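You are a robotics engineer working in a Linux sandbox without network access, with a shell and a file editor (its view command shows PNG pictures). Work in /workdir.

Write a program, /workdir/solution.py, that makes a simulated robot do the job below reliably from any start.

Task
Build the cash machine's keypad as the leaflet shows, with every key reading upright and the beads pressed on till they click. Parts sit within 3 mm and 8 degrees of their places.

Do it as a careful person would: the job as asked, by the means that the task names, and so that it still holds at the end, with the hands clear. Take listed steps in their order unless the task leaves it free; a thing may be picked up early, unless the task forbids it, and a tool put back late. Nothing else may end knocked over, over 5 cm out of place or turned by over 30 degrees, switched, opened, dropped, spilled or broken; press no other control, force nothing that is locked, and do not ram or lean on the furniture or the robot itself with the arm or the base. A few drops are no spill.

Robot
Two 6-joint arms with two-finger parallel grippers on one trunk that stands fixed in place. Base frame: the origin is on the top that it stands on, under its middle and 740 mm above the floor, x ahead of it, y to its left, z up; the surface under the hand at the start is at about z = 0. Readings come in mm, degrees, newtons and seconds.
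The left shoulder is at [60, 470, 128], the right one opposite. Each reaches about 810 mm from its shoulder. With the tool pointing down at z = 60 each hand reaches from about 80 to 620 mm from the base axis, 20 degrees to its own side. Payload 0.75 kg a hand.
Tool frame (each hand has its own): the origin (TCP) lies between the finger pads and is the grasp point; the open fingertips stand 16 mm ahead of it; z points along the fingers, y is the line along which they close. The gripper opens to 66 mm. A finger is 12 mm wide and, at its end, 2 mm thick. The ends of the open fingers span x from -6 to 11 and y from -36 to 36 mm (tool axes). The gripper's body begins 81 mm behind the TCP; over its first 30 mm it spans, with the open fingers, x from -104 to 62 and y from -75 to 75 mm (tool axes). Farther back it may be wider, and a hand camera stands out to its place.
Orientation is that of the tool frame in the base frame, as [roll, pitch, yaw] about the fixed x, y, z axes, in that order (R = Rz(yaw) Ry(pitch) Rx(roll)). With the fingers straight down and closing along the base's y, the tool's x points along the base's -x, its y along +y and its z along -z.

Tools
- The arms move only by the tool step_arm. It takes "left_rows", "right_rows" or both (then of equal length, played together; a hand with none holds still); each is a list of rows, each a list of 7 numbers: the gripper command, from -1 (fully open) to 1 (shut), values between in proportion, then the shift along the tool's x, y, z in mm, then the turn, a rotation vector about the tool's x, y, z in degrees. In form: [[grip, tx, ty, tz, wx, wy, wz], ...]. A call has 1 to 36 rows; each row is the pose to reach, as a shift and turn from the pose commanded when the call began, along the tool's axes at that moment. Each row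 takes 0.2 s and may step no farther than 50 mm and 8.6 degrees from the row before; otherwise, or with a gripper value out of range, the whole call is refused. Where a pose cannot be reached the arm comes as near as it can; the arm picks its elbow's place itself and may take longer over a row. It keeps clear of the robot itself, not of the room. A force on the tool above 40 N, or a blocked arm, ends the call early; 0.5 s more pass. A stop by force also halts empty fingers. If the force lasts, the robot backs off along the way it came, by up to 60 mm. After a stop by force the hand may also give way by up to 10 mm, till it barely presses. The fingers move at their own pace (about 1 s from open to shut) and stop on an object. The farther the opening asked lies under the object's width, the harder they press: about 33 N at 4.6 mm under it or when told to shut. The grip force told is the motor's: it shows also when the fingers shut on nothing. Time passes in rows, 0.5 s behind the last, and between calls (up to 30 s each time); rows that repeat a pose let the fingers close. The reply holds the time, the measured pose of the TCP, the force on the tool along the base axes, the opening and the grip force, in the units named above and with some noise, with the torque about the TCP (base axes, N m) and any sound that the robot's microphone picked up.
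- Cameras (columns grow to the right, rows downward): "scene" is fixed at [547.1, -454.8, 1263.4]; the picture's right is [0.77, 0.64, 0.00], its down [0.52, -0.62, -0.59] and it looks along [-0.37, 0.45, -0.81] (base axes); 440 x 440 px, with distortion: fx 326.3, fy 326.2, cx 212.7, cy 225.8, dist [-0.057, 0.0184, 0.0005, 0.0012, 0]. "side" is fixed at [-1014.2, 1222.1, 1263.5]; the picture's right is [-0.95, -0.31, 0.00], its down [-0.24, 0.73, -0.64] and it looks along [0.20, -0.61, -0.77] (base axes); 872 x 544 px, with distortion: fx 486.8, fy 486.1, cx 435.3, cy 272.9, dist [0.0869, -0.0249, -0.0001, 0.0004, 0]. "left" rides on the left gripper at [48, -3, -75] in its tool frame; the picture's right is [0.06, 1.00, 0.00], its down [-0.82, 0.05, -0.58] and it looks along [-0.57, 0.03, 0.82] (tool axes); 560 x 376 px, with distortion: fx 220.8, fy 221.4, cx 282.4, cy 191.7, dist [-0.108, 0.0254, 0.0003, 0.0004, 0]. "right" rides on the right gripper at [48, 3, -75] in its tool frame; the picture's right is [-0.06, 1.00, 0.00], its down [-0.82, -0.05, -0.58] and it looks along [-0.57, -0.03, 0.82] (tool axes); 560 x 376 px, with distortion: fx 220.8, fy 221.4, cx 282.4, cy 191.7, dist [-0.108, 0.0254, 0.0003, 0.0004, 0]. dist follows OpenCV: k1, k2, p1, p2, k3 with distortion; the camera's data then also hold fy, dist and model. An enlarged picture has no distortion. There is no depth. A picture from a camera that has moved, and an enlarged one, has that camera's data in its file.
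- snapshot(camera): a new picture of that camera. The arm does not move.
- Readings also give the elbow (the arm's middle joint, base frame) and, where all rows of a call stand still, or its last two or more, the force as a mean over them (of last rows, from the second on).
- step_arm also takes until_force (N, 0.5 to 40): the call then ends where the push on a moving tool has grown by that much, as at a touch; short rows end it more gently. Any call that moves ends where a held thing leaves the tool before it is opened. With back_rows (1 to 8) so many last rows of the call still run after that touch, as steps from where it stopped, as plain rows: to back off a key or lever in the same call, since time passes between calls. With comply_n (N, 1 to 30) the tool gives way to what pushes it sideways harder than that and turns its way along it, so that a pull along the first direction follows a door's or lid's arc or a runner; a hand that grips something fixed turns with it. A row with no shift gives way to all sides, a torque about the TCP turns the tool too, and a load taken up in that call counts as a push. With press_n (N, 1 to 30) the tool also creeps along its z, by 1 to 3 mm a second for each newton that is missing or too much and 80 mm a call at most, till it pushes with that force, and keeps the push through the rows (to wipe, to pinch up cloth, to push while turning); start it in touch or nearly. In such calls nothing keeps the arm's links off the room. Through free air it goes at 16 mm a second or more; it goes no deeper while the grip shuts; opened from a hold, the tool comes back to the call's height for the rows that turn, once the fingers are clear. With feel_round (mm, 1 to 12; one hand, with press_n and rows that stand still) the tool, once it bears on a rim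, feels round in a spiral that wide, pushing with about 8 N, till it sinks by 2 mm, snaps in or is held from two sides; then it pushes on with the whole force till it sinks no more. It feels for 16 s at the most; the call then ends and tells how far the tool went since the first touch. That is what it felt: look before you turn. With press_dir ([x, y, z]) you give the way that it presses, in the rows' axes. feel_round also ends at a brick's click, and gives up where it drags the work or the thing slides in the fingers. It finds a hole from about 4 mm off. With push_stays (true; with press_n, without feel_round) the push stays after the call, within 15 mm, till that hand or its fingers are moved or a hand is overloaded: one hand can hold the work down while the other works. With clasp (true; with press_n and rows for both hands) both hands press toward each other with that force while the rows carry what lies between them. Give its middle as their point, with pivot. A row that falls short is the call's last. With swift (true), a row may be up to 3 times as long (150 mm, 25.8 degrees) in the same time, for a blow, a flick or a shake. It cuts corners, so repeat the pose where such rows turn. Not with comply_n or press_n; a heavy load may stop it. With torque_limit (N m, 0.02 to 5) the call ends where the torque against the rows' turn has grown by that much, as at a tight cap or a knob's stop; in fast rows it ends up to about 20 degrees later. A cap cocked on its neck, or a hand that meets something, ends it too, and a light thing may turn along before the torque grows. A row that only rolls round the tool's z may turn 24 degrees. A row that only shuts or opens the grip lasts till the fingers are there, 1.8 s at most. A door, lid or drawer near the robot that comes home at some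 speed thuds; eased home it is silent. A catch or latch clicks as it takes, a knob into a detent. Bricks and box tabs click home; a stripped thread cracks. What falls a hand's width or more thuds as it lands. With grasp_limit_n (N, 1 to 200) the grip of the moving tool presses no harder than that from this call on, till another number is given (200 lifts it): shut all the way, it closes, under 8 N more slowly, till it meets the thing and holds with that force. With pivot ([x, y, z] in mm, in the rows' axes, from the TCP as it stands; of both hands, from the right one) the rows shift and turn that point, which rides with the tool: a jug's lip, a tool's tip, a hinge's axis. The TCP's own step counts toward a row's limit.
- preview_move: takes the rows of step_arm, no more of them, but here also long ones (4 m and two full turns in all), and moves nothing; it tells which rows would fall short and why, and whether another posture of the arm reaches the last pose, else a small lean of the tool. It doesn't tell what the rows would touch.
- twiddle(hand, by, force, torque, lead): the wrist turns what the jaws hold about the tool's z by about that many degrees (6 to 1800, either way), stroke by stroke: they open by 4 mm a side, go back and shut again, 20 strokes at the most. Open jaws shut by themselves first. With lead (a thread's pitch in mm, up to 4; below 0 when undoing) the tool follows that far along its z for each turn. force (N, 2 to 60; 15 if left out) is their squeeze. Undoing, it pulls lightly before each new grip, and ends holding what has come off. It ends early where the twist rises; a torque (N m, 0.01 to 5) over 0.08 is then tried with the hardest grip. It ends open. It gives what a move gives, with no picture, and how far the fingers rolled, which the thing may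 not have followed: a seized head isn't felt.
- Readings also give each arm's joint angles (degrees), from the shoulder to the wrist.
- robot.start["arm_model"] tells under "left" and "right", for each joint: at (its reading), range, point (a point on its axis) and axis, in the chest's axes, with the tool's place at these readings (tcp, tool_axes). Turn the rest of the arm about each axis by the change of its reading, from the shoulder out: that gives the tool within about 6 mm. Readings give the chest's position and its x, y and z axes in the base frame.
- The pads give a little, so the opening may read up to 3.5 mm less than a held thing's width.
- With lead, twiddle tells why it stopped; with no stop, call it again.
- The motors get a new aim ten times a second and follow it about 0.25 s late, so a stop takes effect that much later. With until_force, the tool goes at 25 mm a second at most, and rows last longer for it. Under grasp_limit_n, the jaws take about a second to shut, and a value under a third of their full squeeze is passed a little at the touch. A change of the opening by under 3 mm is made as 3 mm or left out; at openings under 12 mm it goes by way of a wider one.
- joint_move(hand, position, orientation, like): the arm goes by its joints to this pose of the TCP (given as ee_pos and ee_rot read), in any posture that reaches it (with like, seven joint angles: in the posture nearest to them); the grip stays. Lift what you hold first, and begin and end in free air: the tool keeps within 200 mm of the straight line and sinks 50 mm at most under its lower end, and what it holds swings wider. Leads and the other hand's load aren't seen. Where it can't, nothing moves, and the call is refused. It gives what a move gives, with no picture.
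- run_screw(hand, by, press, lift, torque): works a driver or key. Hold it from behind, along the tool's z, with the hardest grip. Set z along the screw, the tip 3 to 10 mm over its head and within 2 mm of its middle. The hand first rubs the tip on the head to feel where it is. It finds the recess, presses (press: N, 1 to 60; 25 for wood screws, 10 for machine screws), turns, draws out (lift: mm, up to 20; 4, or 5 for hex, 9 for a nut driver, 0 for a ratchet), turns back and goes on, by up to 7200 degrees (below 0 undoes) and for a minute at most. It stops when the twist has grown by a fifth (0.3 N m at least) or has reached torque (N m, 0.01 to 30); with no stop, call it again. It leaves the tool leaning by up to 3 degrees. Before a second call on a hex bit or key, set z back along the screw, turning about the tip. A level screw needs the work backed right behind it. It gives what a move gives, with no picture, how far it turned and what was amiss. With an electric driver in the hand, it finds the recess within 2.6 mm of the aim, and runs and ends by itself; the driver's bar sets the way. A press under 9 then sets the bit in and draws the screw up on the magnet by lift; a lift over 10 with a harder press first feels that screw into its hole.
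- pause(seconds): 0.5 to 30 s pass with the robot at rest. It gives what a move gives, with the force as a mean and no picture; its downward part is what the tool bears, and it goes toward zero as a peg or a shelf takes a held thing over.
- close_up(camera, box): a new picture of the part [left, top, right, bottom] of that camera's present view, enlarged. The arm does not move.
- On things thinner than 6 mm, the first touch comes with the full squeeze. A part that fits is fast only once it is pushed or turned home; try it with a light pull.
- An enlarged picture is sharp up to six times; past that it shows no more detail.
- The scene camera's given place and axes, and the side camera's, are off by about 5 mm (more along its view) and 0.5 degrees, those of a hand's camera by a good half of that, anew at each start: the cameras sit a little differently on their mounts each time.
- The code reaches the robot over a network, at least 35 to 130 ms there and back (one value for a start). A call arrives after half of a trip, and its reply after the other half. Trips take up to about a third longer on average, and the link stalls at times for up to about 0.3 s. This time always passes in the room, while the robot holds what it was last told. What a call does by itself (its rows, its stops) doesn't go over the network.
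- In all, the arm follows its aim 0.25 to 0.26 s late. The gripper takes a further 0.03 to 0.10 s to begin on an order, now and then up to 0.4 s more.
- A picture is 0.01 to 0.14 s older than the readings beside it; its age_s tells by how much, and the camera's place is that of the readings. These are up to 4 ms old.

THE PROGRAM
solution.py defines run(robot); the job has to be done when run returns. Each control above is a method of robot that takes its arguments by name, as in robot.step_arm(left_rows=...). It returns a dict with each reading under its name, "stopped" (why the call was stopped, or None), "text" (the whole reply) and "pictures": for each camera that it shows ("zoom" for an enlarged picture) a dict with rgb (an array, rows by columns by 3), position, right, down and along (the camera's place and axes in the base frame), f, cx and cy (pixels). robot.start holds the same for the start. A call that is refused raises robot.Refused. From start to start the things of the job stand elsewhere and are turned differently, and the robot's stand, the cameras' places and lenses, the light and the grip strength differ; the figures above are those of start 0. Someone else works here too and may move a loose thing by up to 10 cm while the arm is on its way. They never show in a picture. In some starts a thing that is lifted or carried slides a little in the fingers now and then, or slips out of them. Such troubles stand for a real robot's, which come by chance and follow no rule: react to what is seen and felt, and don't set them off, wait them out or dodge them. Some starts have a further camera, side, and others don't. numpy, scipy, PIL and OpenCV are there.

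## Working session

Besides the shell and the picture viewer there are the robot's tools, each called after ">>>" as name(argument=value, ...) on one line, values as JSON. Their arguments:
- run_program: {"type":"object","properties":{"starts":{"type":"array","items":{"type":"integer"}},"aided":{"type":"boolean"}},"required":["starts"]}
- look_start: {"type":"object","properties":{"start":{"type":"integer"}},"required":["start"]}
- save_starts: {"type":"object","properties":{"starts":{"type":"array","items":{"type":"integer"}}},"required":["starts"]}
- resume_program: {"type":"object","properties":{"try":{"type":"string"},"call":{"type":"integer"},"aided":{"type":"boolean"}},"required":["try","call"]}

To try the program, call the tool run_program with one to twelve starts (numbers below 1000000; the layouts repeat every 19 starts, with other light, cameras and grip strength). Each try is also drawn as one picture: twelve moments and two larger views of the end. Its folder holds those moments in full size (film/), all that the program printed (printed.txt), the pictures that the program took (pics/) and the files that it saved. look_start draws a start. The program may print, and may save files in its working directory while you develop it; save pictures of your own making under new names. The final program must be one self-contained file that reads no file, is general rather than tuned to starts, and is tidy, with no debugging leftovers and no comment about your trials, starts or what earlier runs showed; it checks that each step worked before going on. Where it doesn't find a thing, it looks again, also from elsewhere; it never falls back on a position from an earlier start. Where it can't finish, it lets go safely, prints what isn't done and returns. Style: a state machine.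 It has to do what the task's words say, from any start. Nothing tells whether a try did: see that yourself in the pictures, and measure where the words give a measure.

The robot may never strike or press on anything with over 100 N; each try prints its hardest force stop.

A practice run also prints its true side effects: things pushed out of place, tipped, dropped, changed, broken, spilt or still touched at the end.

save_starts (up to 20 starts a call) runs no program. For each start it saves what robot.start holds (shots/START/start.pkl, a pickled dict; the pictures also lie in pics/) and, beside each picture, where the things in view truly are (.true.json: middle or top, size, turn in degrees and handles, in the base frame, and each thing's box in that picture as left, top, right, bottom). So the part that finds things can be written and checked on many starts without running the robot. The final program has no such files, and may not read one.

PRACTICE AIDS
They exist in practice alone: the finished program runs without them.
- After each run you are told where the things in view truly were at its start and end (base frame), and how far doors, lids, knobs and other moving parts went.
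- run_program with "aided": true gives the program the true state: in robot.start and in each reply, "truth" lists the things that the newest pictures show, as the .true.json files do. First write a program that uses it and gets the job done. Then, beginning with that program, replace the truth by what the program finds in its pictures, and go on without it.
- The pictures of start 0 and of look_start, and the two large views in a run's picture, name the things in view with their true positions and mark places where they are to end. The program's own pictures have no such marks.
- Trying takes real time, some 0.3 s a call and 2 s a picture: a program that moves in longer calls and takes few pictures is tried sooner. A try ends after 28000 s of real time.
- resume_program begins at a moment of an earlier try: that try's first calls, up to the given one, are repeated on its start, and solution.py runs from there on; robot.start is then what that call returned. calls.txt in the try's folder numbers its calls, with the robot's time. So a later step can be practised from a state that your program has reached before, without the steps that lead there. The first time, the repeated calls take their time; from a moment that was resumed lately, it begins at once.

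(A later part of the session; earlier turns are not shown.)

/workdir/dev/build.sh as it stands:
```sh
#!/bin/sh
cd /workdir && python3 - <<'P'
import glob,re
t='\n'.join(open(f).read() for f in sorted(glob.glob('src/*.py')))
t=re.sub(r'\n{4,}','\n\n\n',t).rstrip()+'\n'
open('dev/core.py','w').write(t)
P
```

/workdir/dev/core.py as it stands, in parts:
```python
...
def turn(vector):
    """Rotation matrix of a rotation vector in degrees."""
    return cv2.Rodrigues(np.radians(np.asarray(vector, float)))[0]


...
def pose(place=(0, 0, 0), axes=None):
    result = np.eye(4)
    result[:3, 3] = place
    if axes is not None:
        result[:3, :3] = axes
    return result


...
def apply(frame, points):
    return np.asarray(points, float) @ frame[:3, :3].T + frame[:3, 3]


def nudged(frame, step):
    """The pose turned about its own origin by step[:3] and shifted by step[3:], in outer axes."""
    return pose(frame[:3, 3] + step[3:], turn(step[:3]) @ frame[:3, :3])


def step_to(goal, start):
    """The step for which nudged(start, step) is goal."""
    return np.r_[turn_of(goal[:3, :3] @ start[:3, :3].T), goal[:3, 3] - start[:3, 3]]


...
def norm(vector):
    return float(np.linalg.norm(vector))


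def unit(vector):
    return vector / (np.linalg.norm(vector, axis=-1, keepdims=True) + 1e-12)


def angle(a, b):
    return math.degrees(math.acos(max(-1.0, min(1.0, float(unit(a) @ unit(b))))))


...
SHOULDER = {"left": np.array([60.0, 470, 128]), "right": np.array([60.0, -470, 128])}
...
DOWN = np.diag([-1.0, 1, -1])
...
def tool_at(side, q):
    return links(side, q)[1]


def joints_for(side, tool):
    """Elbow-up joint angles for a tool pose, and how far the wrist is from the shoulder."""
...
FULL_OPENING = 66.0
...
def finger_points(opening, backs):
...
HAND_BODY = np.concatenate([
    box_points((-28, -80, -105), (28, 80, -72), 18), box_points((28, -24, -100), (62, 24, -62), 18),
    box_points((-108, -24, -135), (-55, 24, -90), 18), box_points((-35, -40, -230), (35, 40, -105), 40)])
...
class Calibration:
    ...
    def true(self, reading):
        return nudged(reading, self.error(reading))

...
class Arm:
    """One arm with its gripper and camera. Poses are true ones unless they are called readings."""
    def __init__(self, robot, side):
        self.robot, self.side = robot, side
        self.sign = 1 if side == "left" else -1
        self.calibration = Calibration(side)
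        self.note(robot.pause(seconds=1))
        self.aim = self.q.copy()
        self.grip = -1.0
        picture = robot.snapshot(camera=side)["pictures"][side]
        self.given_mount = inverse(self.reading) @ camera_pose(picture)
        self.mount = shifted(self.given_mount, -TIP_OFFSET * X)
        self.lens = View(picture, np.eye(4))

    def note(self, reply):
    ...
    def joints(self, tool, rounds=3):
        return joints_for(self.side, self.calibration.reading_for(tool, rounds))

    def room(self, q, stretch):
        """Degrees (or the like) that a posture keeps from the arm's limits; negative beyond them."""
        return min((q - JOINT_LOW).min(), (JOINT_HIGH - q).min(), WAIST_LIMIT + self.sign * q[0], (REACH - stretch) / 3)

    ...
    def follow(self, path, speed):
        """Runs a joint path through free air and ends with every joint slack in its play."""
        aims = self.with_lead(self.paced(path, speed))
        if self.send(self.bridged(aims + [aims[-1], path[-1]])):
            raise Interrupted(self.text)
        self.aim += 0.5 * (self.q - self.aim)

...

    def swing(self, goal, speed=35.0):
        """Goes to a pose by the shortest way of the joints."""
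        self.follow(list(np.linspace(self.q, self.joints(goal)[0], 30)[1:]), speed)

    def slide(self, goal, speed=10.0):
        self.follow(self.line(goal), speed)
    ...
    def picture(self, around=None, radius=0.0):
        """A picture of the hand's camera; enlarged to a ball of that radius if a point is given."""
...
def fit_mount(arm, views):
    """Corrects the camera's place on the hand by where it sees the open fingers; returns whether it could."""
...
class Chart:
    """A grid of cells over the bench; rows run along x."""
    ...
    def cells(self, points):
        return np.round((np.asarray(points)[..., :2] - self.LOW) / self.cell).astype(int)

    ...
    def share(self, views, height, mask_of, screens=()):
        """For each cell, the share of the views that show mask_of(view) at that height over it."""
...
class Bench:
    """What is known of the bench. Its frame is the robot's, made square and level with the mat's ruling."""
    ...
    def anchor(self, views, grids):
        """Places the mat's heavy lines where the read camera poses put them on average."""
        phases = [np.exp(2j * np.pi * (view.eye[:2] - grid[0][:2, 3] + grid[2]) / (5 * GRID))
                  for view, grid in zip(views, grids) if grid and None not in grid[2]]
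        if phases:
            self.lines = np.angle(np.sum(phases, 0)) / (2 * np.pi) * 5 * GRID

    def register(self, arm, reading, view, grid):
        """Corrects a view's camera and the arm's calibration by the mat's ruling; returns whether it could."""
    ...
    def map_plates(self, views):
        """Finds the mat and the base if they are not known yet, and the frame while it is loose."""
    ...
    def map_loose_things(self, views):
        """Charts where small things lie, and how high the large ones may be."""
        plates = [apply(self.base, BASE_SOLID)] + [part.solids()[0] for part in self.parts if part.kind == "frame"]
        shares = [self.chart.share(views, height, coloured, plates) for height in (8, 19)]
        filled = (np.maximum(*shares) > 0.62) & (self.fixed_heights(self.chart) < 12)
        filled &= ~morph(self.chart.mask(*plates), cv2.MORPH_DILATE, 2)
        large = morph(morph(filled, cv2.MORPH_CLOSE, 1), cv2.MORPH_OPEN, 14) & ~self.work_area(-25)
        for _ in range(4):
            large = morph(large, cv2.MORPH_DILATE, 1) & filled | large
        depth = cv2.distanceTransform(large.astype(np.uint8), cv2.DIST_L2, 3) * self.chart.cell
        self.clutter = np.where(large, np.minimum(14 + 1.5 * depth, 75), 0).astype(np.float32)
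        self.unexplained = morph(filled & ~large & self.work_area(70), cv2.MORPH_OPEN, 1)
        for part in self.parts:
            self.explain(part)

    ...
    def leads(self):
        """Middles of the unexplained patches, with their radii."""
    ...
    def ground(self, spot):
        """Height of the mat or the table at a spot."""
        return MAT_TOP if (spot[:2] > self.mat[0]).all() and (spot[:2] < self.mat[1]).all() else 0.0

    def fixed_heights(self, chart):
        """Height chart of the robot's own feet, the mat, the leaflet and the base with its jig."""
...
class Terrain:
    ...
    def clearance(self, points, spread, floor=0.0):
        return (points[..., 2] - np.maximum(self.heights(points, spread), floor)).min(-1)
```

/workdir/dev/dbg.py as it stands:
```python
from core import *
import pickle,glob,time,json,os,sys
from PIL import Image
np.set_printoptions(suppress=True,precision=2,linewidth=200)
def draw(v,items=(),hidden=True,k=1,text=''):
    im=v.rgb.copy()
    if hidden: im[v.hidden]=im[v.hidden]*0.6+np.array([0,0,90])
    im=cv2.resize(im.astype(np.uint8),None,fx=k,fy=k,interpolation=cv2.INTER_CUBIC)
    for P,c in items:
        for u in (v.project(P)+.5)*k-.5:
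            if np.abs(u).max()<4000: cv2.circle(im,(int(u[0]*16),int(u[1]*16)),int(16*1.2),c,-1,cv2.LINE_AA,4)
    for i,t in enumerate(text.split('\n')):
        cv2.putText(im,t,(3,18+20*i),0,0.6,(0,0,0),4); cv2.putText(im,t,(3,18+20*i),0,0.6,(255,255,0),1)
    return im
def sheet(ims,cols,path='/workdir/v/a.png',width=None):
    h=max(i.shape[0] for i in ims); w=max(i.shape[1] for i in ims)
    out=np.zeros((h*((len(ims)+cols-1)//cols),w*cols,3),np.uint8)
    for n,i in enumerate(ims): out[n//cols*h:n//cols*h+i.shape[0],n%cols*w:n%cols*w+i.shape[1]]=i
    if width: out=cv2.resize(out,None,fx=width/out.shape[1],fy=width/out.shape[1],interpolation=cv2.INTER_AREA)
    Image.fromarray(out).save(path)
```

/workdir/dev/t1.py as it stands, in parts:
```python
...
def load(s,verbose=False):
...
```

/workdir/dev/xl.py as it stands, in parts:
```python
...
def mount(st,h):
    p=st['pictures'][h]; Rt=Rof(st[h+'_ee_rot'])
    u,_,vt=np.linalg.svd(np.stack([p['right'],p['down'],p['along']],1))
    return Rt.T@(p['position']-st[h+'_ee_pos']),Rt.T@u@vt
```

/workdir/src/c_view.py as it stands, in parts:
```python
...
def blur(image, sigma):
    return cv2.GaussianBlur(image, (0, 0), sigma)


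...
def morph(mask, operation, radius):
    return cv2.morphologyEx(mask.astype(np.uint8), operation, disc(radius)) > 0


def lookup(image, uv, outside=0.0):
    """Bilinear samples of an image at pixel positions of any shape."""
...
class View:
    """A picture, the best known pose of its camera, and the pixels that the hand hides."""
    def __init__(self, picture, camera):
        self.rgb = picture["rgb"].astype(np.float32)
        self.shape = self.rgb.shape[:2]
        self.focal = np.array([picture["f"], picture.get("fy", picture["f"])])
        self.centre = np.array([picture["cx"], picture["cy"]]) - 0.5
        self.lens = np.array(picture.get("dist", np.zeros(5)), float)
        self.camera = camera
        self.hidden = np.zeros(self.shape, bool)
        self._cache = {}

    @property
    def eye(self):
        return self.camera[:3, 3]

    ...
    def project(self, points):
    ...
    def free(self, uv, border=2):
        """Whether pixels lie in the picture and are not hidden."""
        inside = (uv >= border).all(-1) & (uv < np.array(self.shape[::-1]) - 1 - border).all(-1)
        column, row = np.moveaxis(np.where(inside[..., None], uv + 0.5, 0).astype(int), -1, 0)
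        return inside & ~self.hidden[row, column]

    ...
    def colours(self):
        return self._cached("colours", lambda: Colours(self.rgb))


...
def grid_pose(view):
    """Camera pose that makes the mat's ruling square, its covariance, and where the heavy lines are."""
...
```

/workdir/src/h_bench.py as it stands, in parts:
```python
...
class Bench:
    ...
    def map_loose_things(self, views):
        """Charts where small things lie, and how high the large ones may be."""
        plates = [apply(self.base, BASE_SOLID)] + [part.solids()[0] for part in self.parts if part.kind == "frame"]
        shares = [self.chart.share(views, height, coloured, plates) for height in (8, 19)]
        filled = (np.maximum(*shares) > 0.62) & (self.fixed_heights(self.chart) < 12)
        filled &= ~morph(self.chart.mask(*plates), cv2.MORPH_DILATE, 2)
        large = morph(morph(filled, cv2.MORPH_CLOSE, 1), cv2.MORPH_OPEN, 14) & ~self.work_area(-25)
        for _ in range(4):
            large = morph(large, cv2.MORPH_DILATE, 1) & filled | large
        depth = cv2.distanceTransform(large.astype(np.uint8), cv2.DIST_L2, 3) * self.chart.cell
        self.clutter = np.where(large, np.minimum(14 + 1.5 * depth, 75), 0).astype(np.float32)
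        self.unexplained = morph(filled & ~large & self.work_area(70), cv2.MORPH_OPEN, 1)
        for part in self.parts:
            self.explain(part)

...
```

View /workdir/v/a.png

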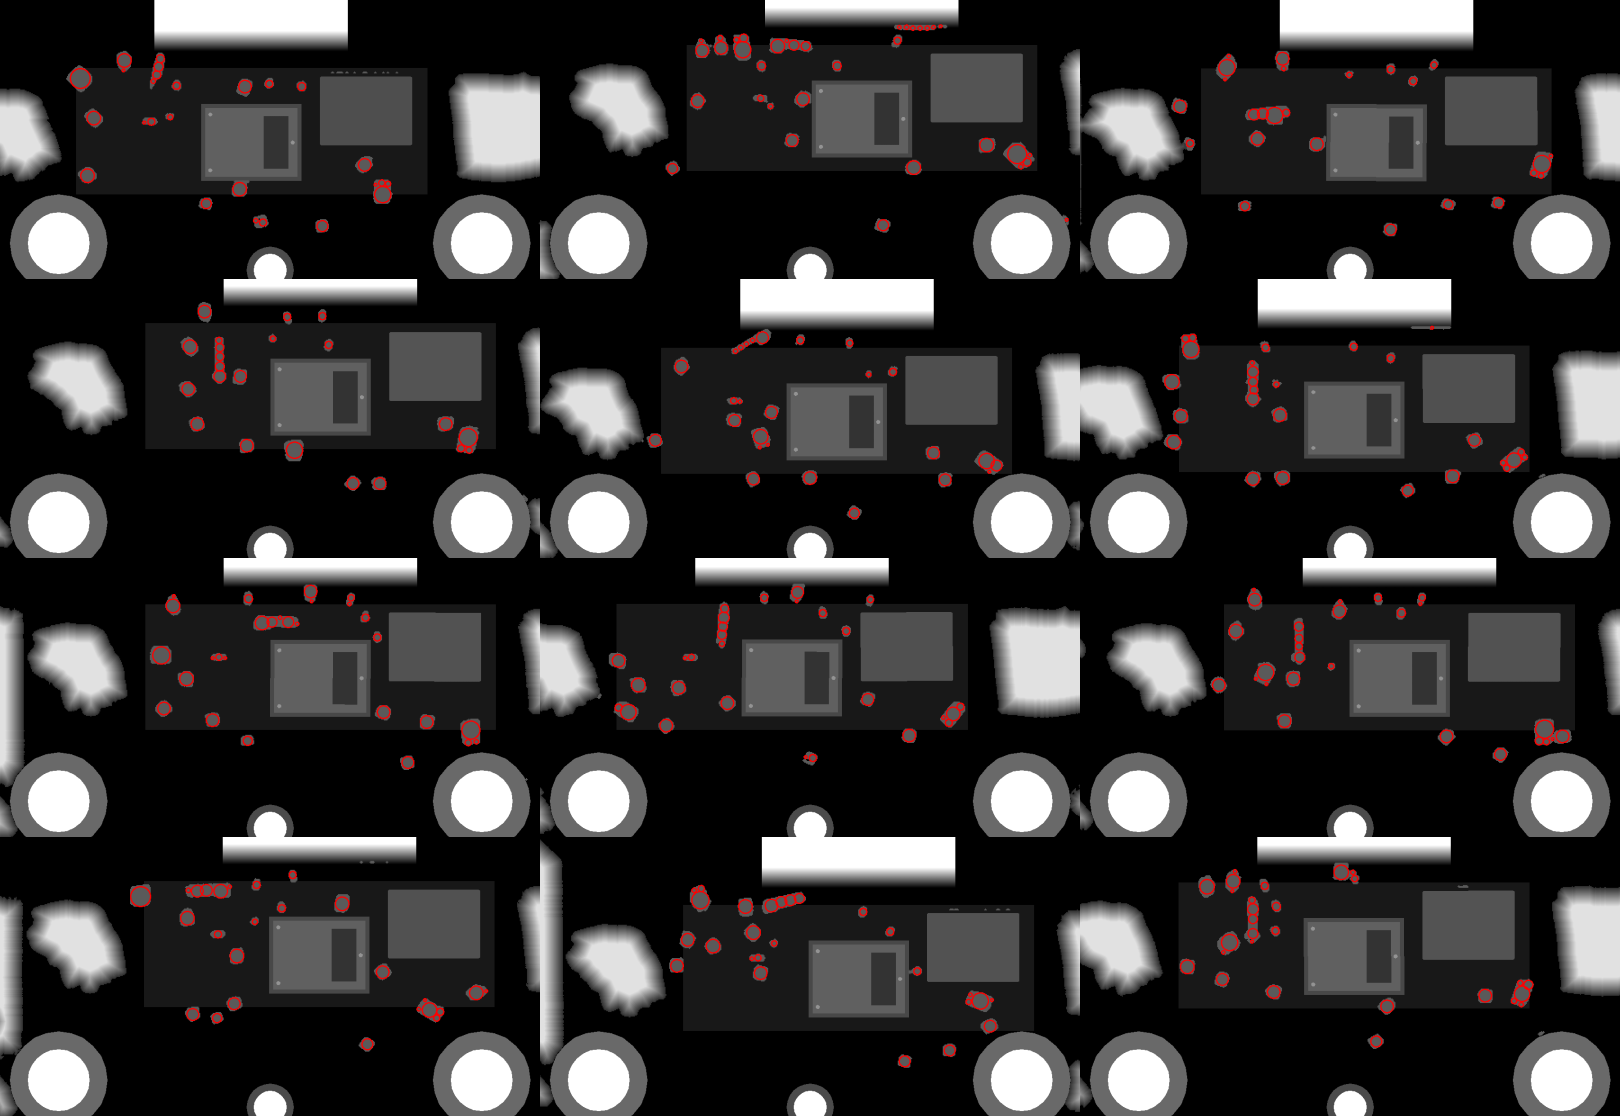

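```bash
cd /workdir; python3 - <<'E'
t=open('src/h_bench.py').read()
t=t.replace('''        filled = (np.maximum(*shares) > 0.62) & (self.fixed_heights(self.chart) < 12)
''','''        filled = morph(np.maximum(*shares) > 0.6, cv2.MORPH_CLOSE, 2) & (self.fixed_heights(self.chart) < 9)
''').replace("large = morph(morph(filled, cv2.MORPH_CLOSE, 1), cv2.MORPH_OPEN, 14)","large = morph(filled, cv2.MORPH_OPEN, 14)")
open('src/h_bench.py','w').write(t)
E
cat > src/i_plan.py <<'E'

# ---------------------------------------------------------------- planning ways and viewpoints

TRAVEL_FLOOR = 30.0


def hand_points(opening):
    """Points on the fingertips, and on the rest of the hand."""
    return (finger_points(opening, (0, 3, 6, 10, 15, 21, 28)),
            np.concatenate([finger_points(opening, (36, 45, 55, 66, 78)), HAND_BODY]))


def route(arm, goal, terrain, load):
    """Legs of a joint path that keeps the hand and its load just over the terrain, or None."""
    points = np.concatenate([*hand_points(arm.opening), load])
    end = arm.joints(goal)[0]
    count = int(max(np.abs(end - arm.q)[:3].max() / 1.3, np.abs(end - arm.q)[3:].max() / 6)) + 3
    readings = [tool_at(arm.side, q) for q in np.linspace(arm.q, end, count)]
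    errors = np.linspace(arm.calibration.error(readings[0]), arm.calibration.error(readings[-1]), count)
    tools = np.array([nudged(reading, error) for reading, error in zip(readings, errors)])
    tools[:, 2, 3] = np.linspace(tools[0, 2, 3], tools[-1, 2, 3], count)
    strides = [norm(step[3:5]) + norm(step[:3]) for step in map(step_to, tools[1:], tools)]
    way = np.r_[0, np.cumsum(strides)]
    bulge = np.sin(np.linspace(0, np.pi, count))[:, None].clip(0) ** 0.7
    inward = unit((SHOULDER[arm.side] - tools[count // 2, :3, 3]) * (1, 1, 0))
    for spread, margin in ((12, 11), (7, 7), (3, 3)):
        ways = []
        for detour in (0 * X, -45 * X, 45 * X, 50 * inward, -100 * X, 120 * inward):
            places = tools[:, :3, 3] + bulge * detour
            swept = np.einsum("nij,mj->nmi", tools[:, :3, :3], points) + places[:, None]
            need = places[:, 2] + np.maximum(margin - terrain.clearance(swept, spread, TRAVEL_FLOOR), 0)
            lift = (need - places[:, 2] - 0.8 * np.abs(way[:, None] - way)).max(1).clip(0)
            places[:, 2] += lift
            ways.append((lift.max() + 0.3 * norm(detour), places))
        for _, places in sorted(ways, key=lambda option: option[0]):
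            postures = [joints_for(arm.side, nudged(pose(place, tool[:3, :3]), -error))
                        for place, tool, error in zip(places, tools, errors)]
            least = min(0.0, arm.room(*postures[0]) if places[0, 2] < tools[0, 2, 3] + 1 else 0.0) - 0.7
            path = np.array([q for q, _ in postures])
            if min(arm.room(*posture) for posture in postures) > least and np.abs(np.diff(path, axis=0)).max() < 45:
                legs = [list(np.linspace(arm.q, path[0], 5)[1:]), list(path[1:]), list(np.linspace(path[-1], end, 5)[1:])]
                if places[-1, 2] < tools[-1, 2, 3] + 4:
                    legs[1:] = [legs[1] + [end]]
                return legs if places[0, 2] > tools[0, 2, 3] + 4 else legs[1:]
    return None


def viewpoints(arms, point, terrain, toward=None, busy=None):
    """Arms and tool poses from which a camera sees the point well, the best first.
    The camera lies in the direction toward, or steeply above."""
    options = []
    for arm, yaw, lean in itertools.product(arms, range(0, 360, 30), (-20, 0, 20, 35)):
        axes = turn(Z * yaw) @ turn(Y * -lean) @ DOWN
        for aside, distance in ((0, 75), (-50, 70), (40, 75), (0, 125), (-70, 120), (-100, 190), (0, 200)):
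            tool = pose(point - axes @ (aside, 0, distance), axes)
            q, stretch = joints_for(arm.side, tool)
            if arm.room(q, stretch) > 0:
                sight = apply(tool, arm.mount[:3, 3]) - point
                off = abs(angle(sight, Z) - 20) if toward is None else angle(sight, toward)
                cost = off + 0.12 * norm(sight) + 0.05 * np.abs(q - arm.q).max() + 0.1 * abs(lean)
                options.append((cost + (0 if arm is busy else 12), arm, tool))
    points = np.concatenate(hand_points(FULL_OPENING))
    for _, arm, tool in sorted(options, key=lambda option: option[0]):
        ray = np.linspace(point + 10 * Z, apply(tool, arm.mount[:3, 3]), 12)[3:]
        if terrain.clearance(apply(tool, points), 12, TRAVEL_FLOOR) > 14 and terrain.clearance(ray, 0) > 0 \
                and arm.room(*arm.joints(tool)) > 2:
            yield arm, tool
E
cat > src/j_hands.py <<'E'

# ---------------------------------------------------------------- moving and looking

class Trouble(Exception):
    """A step did not work out."""


class Hands:
    """Both arms at the bench. One works while the other waits aside."""

    SURVEY = [(140, 330, -12), (245, 330, 0), (335, 330, 0), (400, 330, 12),
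              (400, 110, 12), (335, 110, 0), (245, 110, 0), (150, 120, -12)]

    def __init__(self, robot, bench):
        self.robot, self.bench = robot, bench
        self.arms = [Arm(robot, side) for side in ("left", "right")]
        self.busy = None

    def travel(self, arm, goal, load=np.zeros((0, 3)), terrain=None):
        if self.busy not in (None, arm):
            self.park(self.busy)
        self.busy = arm
        legs = route(arm, goal, terrain or self.bench.terrain(), load)
        if legs is None:
            raise Trouble("no free way for the %s arm" % arm.side)
        for leg in legs:
            arm.follow(leg, 24.0 if len(load) else 36.0)

    def park(self, arm):
        self.busy = arm
        self.travel(arm, pose((270, arm.sign * 410, 210), DOWN))
        self.busy = None

    def glance(self, arm):
        """A whole picture, which also tells where the hand truly is."""
        view = arm.picture()
        view.registered = self.bench.register(arm, arm.reading, view, grid_pose(view))
        return view

    def survey(self):
        """Pictures of the whole bench from above; the first ones also calibrate the cameras."""
        shots = []
        for arm in self.arms:
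            self.park(arm)
        for arm in self.arms:
            mine = []
            for x, y, lean in self.SURVEY:
                self.travel(arm, pose((x, arm.sign * y, 230), turn(Y * -lean) @ DOWN))
                view = arm.picture()
                mine.append((arm, arm.reading, view))
            arm.mounted = arm.mounted or fit_mount(arm, [view for _, _, view in mine])
            shots += mine
        for arm, reading, view in shots:
            view.camera = arm.calibration.true(reading) @ arm.mount
        views = [view for _, _, view in shots]
        grids = [grid_pose(view) for view in views]
        if self.bench.lines is None:
            self.bench.anchor(views, grids)
        for shot, grid in zip(shots, grids):
            shot[2].registered = self.bench.register(*shot, grid)
        for arm, reading, view in shots:
            if not view.registered:
                view.camera = arm.calibration.true(reading) @ arm.mount
        return views

    def look_at(self, point, radius, toward=None):
        """Goes where a camera sees the point well, and returns an enlarged picture of it."""
        terrain = self.bench.terrain()
        for arm, tool in itertools.islice(viewpoints(self.arms, point, terrain, toward, self.busy), 4):
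            try:
                self.travel(arm, tool, terrain=terrain)
            except Trouble:
                continue
            self.glance(arm)
            return arm.picture(point, radius)
        raise Trouble("no way to look at a spot")
E
python3 - <<'E'
t=open('/workdir/src/d_arm.py').read()
t=t.replace("        self.lens = View(picture, np.eye(4))\n","        self.mounted = False\n        self.lens = View(picture, np.eye(4))\n")
t=t.replace('''    def swing(self, goal, speed=35.0):
        """Goes to a pose by the shortest way of the joints."""
        self.follow(list(np.linspace(self.q, self.joints(goal)[0], 30)[1:]), speed)

''','')
open('/workdir/src/d_arm.py','w').write(t)
t=open('/workdir/src/c_view.py').read()
t=t.replace("        self._cache = {}\n","        self.registered = False\n        self._cache = {}\n")
open('/workdir/src/c_view.py','w').write(t)
E
sh dev/build.sh; cat > dev/exp3.py <<'E'
from core import *
import sys,pickle,time,traceback
def run(robot):
    sys.stdout=open('log.txt','w',buffering=1); np.set_printoptions(suppress=True,precision=2,linewidth=200)
    B=Bench(); H=Hands(robot,B); V=H.survey(); B.map_plates([v for v in V if v.registered]); B.map_loose_things(V)
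    L=[]
    for p,r in B.leads():
        if all(norm(p-q)>28 for q in L): L.append(p)
    L.sort(key=lambda p:-p[1]); data=[]; print(len(L),time.process_time())
    g=H.glance
    def gl(a):
        e=a.tool; v=g(a); print('   ',a.side,v.registered,step_to(a.tool,e),a.q.round()); H.last=v; return v
    H.glance=gl
    for p in L:
        P=np.r_[p,B.ground(p)+10]; vs=[]
        try:
            for k in range(3):
                tw=None if k==0 else turn(Z*120*k)@unit(unit((vs[0].eye-P)*(1,1,0))+Z)
                v=H.look_at(P,42,tw); v.registered=H.last.registered; v.rgb=v.rgb.astype(np.uint8); vs.append(v); print(P,v.eye-P,None if tw is None else round(angle(tw,v.eye-P)),round(time.process_time()))
        except Exception: traceback.print_exc(file=sys.stdout)
        data.append((P,vs))
    pickle.dump((B,data),open('looks.pkl','wb'))
E
```

```text
(no output)
```

>>> run_program(starts=[19,21], aided=true)

```text
start 19: the program ran to its end; ended at 397 s after 247 calls; force stops 0; side effects: none; picture: runs/012_start19/film.png
truly, at the start (base frame, mm): push switch middle [336.0, 220.0, 16.0], turned -101.0 degrees; spring stick middle [425.0, 252.0, 23.0], turned -102.0 degrees; key frame middle [350.0, -215.0, 23.0], turned -90.0 degrees; number one key middle [205.0, 401.0, 19.0], turned 33.0 degrees; number two key middle [103.0, 18.0, 11.0], turned -165.0 degrees; number three key middle [172.0, 67.0, 19.0], turned 1.0 degrees; number four key middle [458.0, 322.0, 15.0], turned 127.0 degrees; number five key middle [229.0, -210.0, 19.0], turned 42.0 degrees; number six key middle [142.0, 141.0, 13.0], turned 78.0 degrees; number seven key middle [94.0, -117.0, 11.0], turned -172.0 degrees; number eight key middle [331.0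, 387.0, 19.0], turned -135.0 degrees; number nine key middle [399.0, 56.0, 19.0], turned 159.0 degrees; cancel key middle [418.0, 418.0, 19.0], turned 44.0 degrees; confirm key middle [169.0, -251.0, 19.0], turned 87.0 degrees; red bead middle [406.0, 205.0, 16.0], turned 13.0 degrees; red bead middle [410.0, 0.0, 16.0], turned 53.0 degrees
truly, at the end (base frame, mm): push switch middle [336.0, 220.0, 16.0], turned -101.0 degrees; spring stick middle [425.0, 252.0, 23.0], turned -102.0 degrees; key frame middle [350.0, -215.0, 23.0], turned -90.0 degrees; number one key middle [205.0, 401.0, 19.0], turned 33.0 degrees; number two key middle [103.0, 18.0, 11.0], turned -165.0 degrees; number three key middle [172.0, 67.0, 19.0], turned 1.0 degrees; number four key middle [458.0, 322.0, 15.0], turned 127.0 degrees; number five key middle [229.0, -210.0, 19.0], turned 42.0 degrees; number six key middle [142.0, 141.0, 13.0], turned 78.0 degrees; number seven key middle [94.0, -117.0, 11.0], turned -172.0 degrees; number eight key middle [331.0, 387.0, 19.0], turned -135.0 degrees; number nine key middle [399.0, 56.0, 19.0], turned 159.0 degrees; cancel key middle [418.0, 418.0, 19.0], turned 44.0 degrees; confirm key middle [169.0, -251.0, 19.0], turned 87.0 degrees; red bead middle [406.0, 205.0, 16.0], turned 13.0 degrees; red bead middle [410.0, 0.0, 16.0], turned 53.0 degrees

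start 21: the program ran to its end; ended at 355 s after 226 calls; force stops 0; side effects: none; picture: runs/012_start21/film.png
truly, at the start (base frame, mm): push switch middle [429.0, 1.0, 16.0], turned 124.0 degrees; spring stick middle [342.0, 183.0, 16.0], turned -174.0 degrees; key frame middle [350.0, -315.0, 23.0], turned -90.0 degrees; number one key middle [287.0, 205.0, 19.0], turned 48.0 degrees; number two key middle [88.0, -91.0, 11.0], turned 79.0 degrees; number three key middle [275.0, 74.0, 19.0], turned 90.0 degrees; number four key middle [276.0, 356.0, 13.0], turned 159.0 degrees; number five key middle [144.0, -329.0, 13.0], turned -104.0 degrees; number six key middle [138.0, 233.0, 13.0], turned -87.0 degrees; number seven key middle [142.0, -220.0, 13.0], turned -106.0 degrees; number eight key middle [360.0, 377.0, 11.0], turned -18.0 degrees; number nine key middle [459.0, 148.0, 14.0], turned -98.0 degrees; cancel key middle [443.0, 273.0, 19.0], turned 52.0 degrees; confirm key middle [229.0, -424.0, 19.0], turned 71.0 degrees; red bead middle [454.0, -189.0, 8.0], turned -128.0 degrees; red bead middle [415.0, -141.0, 16.0], turned -44.0 degrees
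truly, at the end (base frame, mm): push switch middle [429.0, 1.0, 16.0], turned 124.0 degrees; spring stick middle [342.0, 183.0, 16.0], turned -174.0 degrees; key frame middle [350.0, -315.0, 23.0], turned -90.0 degrees; number one key middle [287.0, 205.0, 19.0], turned 48.0 degrees; number two key middle [88.0, -91.0, 11.0], turned 79.0 degrees; number three key middle [275.0, 74.0, 19.0], turned 90.0 degrees; number four key middle [276.0, 356.0, 13.0], turned 159.0 degrees; number five key middle [144.0, -329.0, 13.0], turned -104.0 degrees; number six key middle [138.0, 233.0, 13.0], turned -87.0 degrees; number seven key middle [142.0, -220.0, 13.0], turned -106.0 degrees; number eight key middle [360.0, 377.0, 11.0], turned -18.0 degrees; number nine key middle [459.0, 148.0, 14.0], turned -98.0 degrees; cancel key middle [443.0, 273.0, 19.0], turned 52.0 degrees; confirm key middle [229.0, -424.0, 19.0], turned 71.0 degrees; red bead middle [454.0, -189.0, 8.0], turned -128.0 degrees; red bead middle [415.0, -141.0, 16.0], turned -44.0 degrees
```

```bash
cd /workdir; grep -c True runs/012*/log.txt; grep -c False runs/012*/log.txt; grep -A3 Trace runs/012*/log.txt | head; sed -n '1,14p;100,112p' runs/012_start21/log.txt; tail -1 runs/012_start21/log.txt; cd dev; cat > t2.py <<'E'
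from dbg import *
def ld(s):
    B,data=pickle.load(open(glob.glob(f'../runs/01[23]_start{s}/looks.pkl')[0],'rb'))
    for P,vs in data:
        for v in vs: v.rgb=v.rgb.astype(np.float32); v._cache={}
    return B,data
if __name__=='__main__':
    B,data=ld(sys.argv[1])
    sheet([cv2.resize(draw(v)[:,60:-60],(188,160),interpolation=cv2.INTER_AREA) for P,vs in data for v in vs],9)
E
python3 t2.py 21
```

```text
runs/012_start19/log.txt:49
runs/012_start21/log.txt:47
runs/012_start19/log.txt:5
runs/012_start21/log.txt:4
17 6.671586396
    left True [-0.01 -0.04  0.    0.41  0.11 -0.05] [ -3.  20.  98. -12.  80. -30.]
[364. 376.  10.] [ 43.62  19.68 139.2 ] None 7
    left True [-0.11  0.04 -0.37 -0.07 -0.98 -0.22] [ -9. -20. 145. -32.  25.  45.]
[364. 376.  10.] [-77.83  38.86 121.67] 11 7
    left False [-0.05 -0.09 -0.12  2.48 -0.12 -0.98] [ -38.   17.  106.   26.   83. -139.]
[364. 376.  10.] [   6.91 -119.07   94.53] 9 8
    left True [ 0.06  0.07 -0.    1.89  0.43  0.2 ] [ -32.   -4.  124.    8.   79. -157.]
[282. 352.  10.] [ 34.14 -44.28 140.89] None 8
    left True [ 0.06  0.18 -0.11  0.34  2.64 -0.81] [ -1.  -4. 130. -33.  76. 132.]
[282. 352.  10.] [ 40.8   81.24 120.2 ] 8 8
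    left True [ 0.13  0.04 -0.01  0.08 -0.19 -1.17] [-50. -31. 153.  41.  43. -79.]
[282. 352.  10.] [-88.59  -4.28 121.5 ] 9 8
    left False [-0.05 -0.12 -0.02  0.04 -0.78 -0.36] [-30.  10. 105.  12.  50. -38.]
    right True [ 0.01 -0.01 -0.12  0.5  -0.12  0.55] [  5. -52. 146.   3.  84. -24.]
[ 226. -424.   18.] [-99.9  -53.27 191.09] 15 20
    right False [-0.05 -0.09 -0.01  0.03  0.74  0.1 ] [  -1.  -15.  137.   13.   75. -154.]
[ 226. -424.   18.] [ 76.8  -46.26 122.24] 9 21
[ 226. -424.   18.] [ 76.8  -46.26 122.24] 9 21
```

View /workdir/v/a.png

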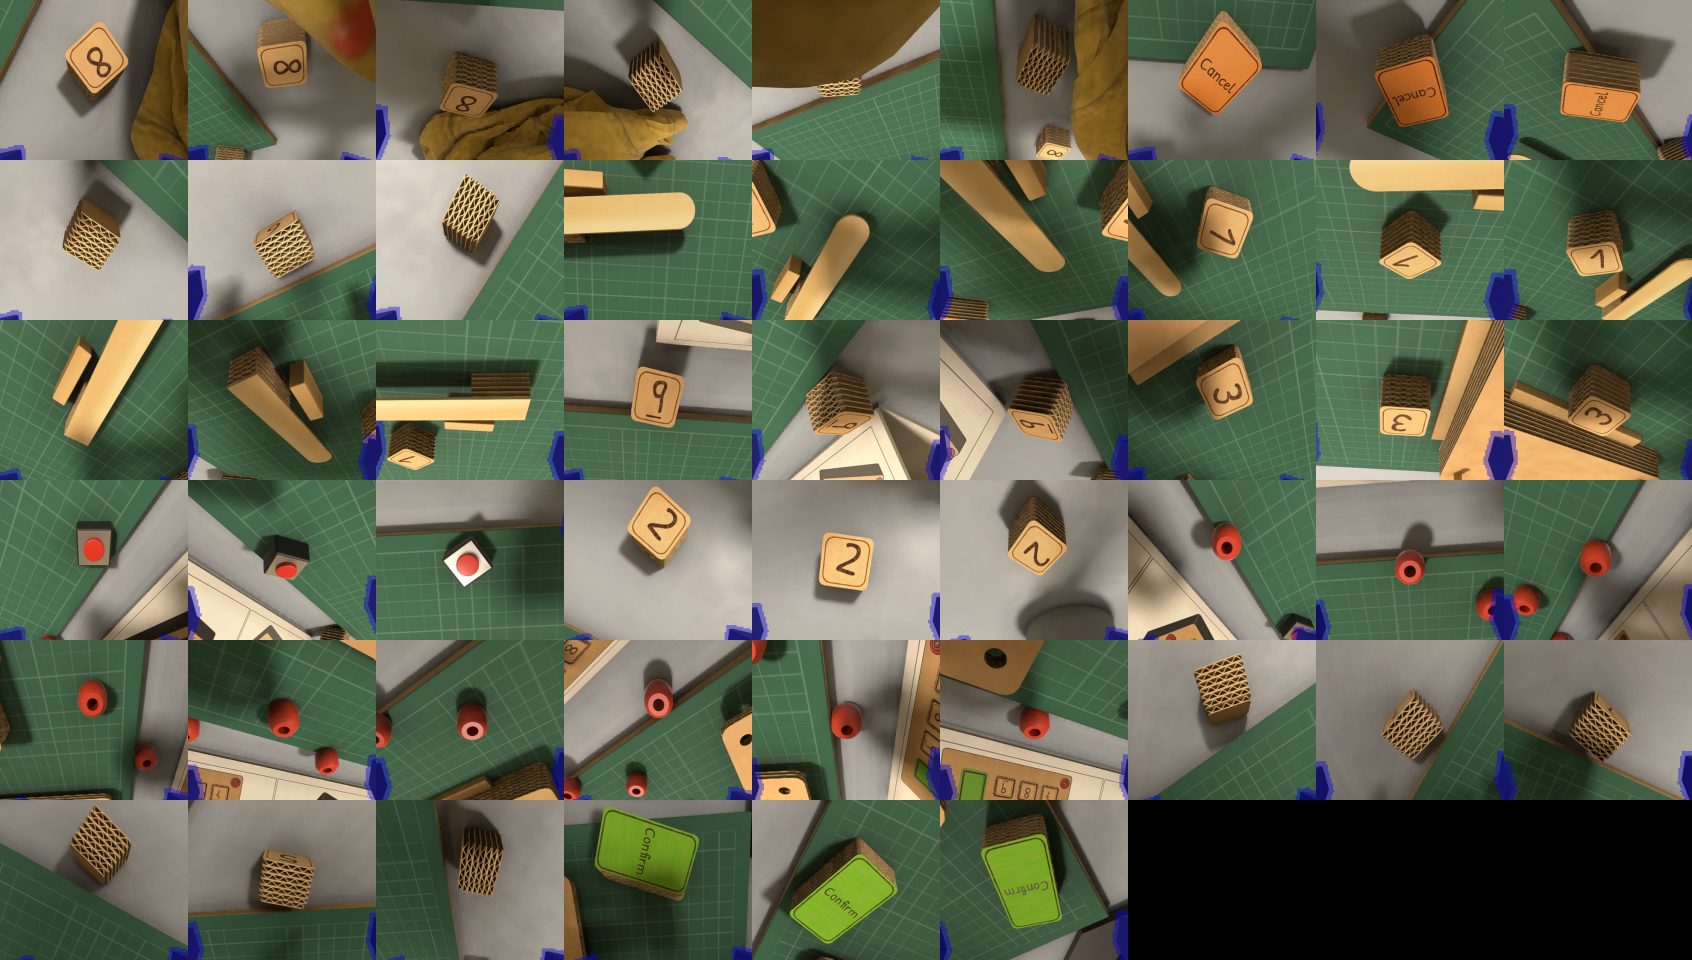

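```bash
cd /workdir/dev; cp t1.py sv.py; cat > t3.py <<'E'
from sv import *
ims=[]
for s in (2,13,0):
    B,V,ok=load(s); ch=Chart(4.0); H=np.zeros(ch.shape,np.float32); t=time.time()
    for z in range(10,200,15):
        sh=ch.share(V,z,coloured); H[(sh>0.85)&(H>=z-16)]=z
    print(time.time()-t, H[:, 250:].max(), H[:,:70].max())
    im=cv2.applyColorMap(np.clip(H*1.3,0,255).astype(np.uint8),cv2.COLORMAP_JET)[...,::-1]
    ims.append(cv2.resize(im[170:10:-1,::-1],None,fx=2,fy=2,interpolation=cv2.INTER_NEAREST))
    ims.append(cv2.resize(np.array(Image.open(f'../shots/{s}/pics/000_left.png').convert('RGB')),(477,320)))
sheet(ims,2)
E
python3 t3.py
```

```text
0.8154628276824951 190.0 160.0
0.6612014770507812 190.0 130.0
0.5628197193145752 190.0 190.0
```

View /workdir/v/a.png

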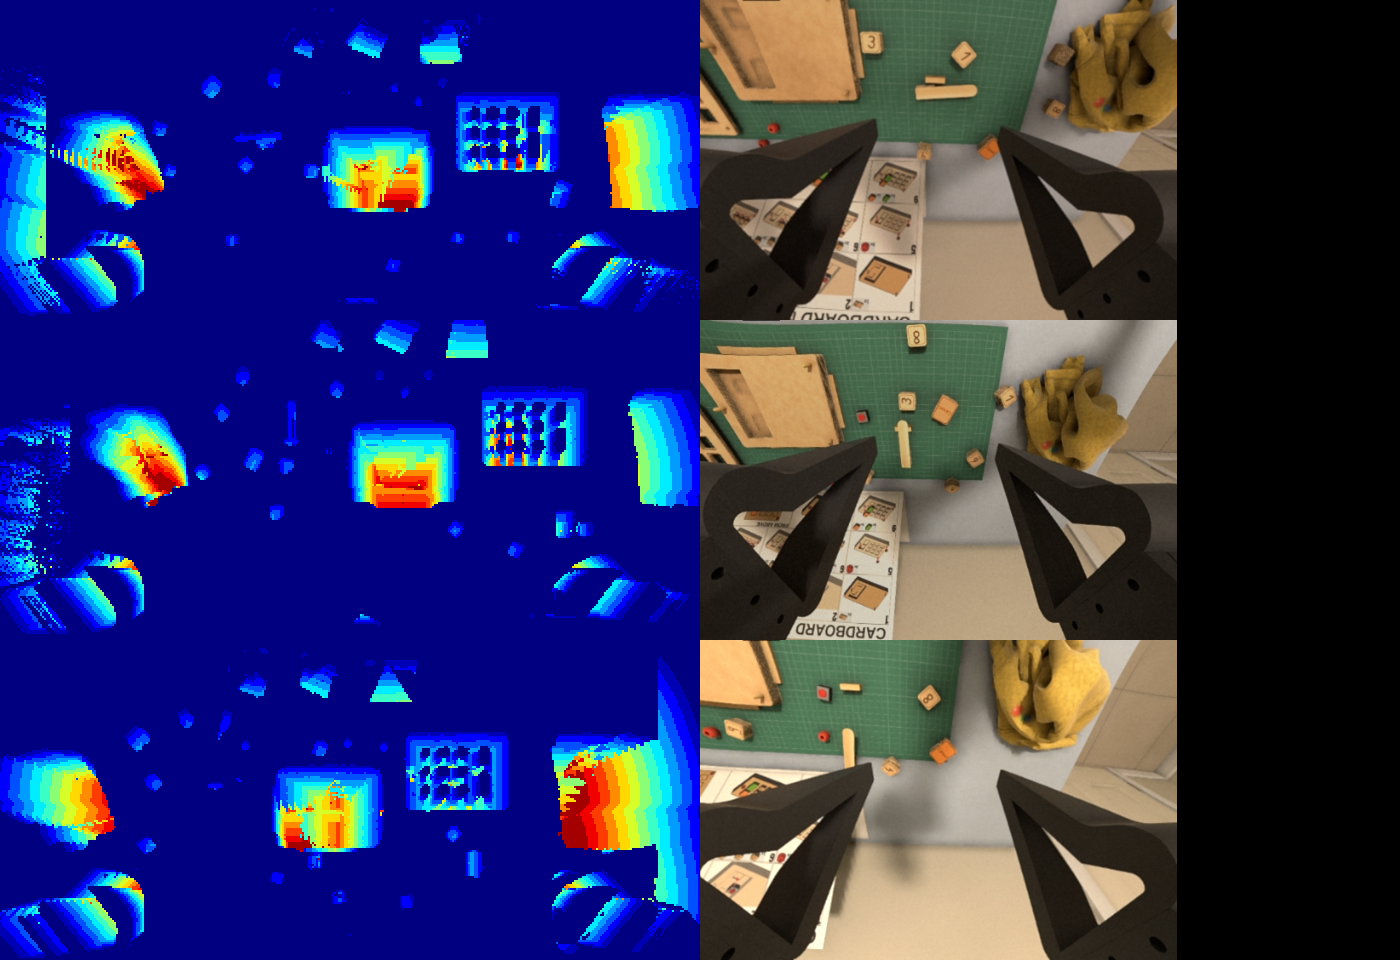

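```bash
cd /workdir/dev; cat > t3.py <<'E'
from sv import *
ims=[]
for s in (2,13):
    B,V,ok=load(s); ref=V[1]; oth=[V[0],V[2],V[3],V[5],V[6]]
    uv=np.stack(np.meshgrid(np.arange(560.),np.arange(376.)),-1); zs=np.arange(0,190,4.); C=[]
    rays=ref.rays(uv)@ref.camera[:3,:3].T
    hp=lambda g:g-blur(g,4)
    a=hp(ref.grey)
    for z in zs:
        P=ref.eye+rays*((z-ref.eye[2])/np.minimum(rays[...,2:],-1e-3)); c=0; n=0
        for v in oth:
            u=v.project(P); b=hp(lookup(v.grey,u)); f=blur(v.free(u).astype(np.float32),4)>.98
            c=c+f*blur(a*b,4)/np.sqrt(blur(a*a,4)*blur(b*b,4)+1e-8); n=n+f
        C.append(c/(n+.5))
    C=np.array(C); H=zs[C.argmax(0)]; m=ref.colours.yellow&(C.max(0)>.4)&~ref.hidden
    print(np.percentile(H[m],[5,25,50,75,90,97]))
    im=cv2.applyColorMap(np.clip(H*1.3,0,255).astype(np.uint8),cv2.COLORMAP_JET)[...,::-1]*m[...,None]
    P=ref.eye+rays*((H[...,None]-ref.eye[2])/np.minimum(rays[...,2:],-1e-3)); P=P[m]
    ch=Chart(2.); d=cv2.distanceTransform((B.clutter>0).astype(np.uint8),cv2.DIST_L2,3)*2; c=ch.cells(P).clip(0,np.array(ch.shape)-1); dd=d[c[:,0],c[:,1]]
    print([(k,np.percentile(P[(dd>=k)&(dd<k+6),2],[50,90]).round()) for k in range(0,60,6) if ((dd>=k)&(dd<k+6)).sum()>5])
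    ims+=[draw(ref),im]
sheet(ims,2)
E
python3 t3.py
```

```text
[ 12.  24.  44.  60.  92. 112.]
[(0, array([ 40., 132.])), (6, array([24., 44.])), (12, array([24., 60.])), (18, array([32., 64.])), (24, array([32., 60.])), (30, array([36., 52.])), (36, array([44., 68.])), (42, array([ 48., 104.])), (48, array([ 80., 108.])), (54, array([ 92., 116.]))]
[ 12.  24.  40.  60. 100. 160.]
[(0, array([160., 180.])), (6, array([16., 44.])), (12, array([24., 48.])), (18, array([28., 56.])), (24, array([36., 60.])), (30, array([40., 64.])), (36, array([40., 44.])), (42, array([ 52., 108.])), (48, array([ 84., 104.])), (54, array([ 92., 120.]))]
```

View /workdir/v/a.png

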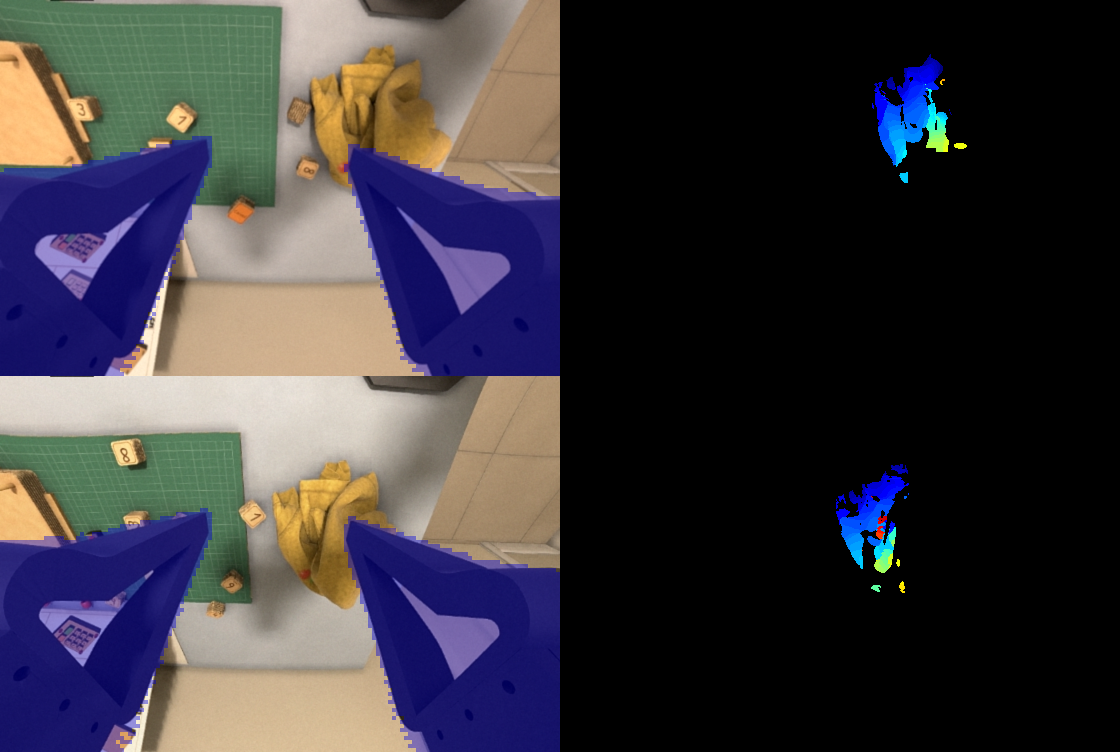

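```bash
cd /workdir; sed -i 's/np.minimum(14 + 1.5 \* depth, 75)/np.minimum(18 + 2.0 * depth, 125)/' src/h_bench.py; sh dev/build.sh
```

```text
(no output)
```

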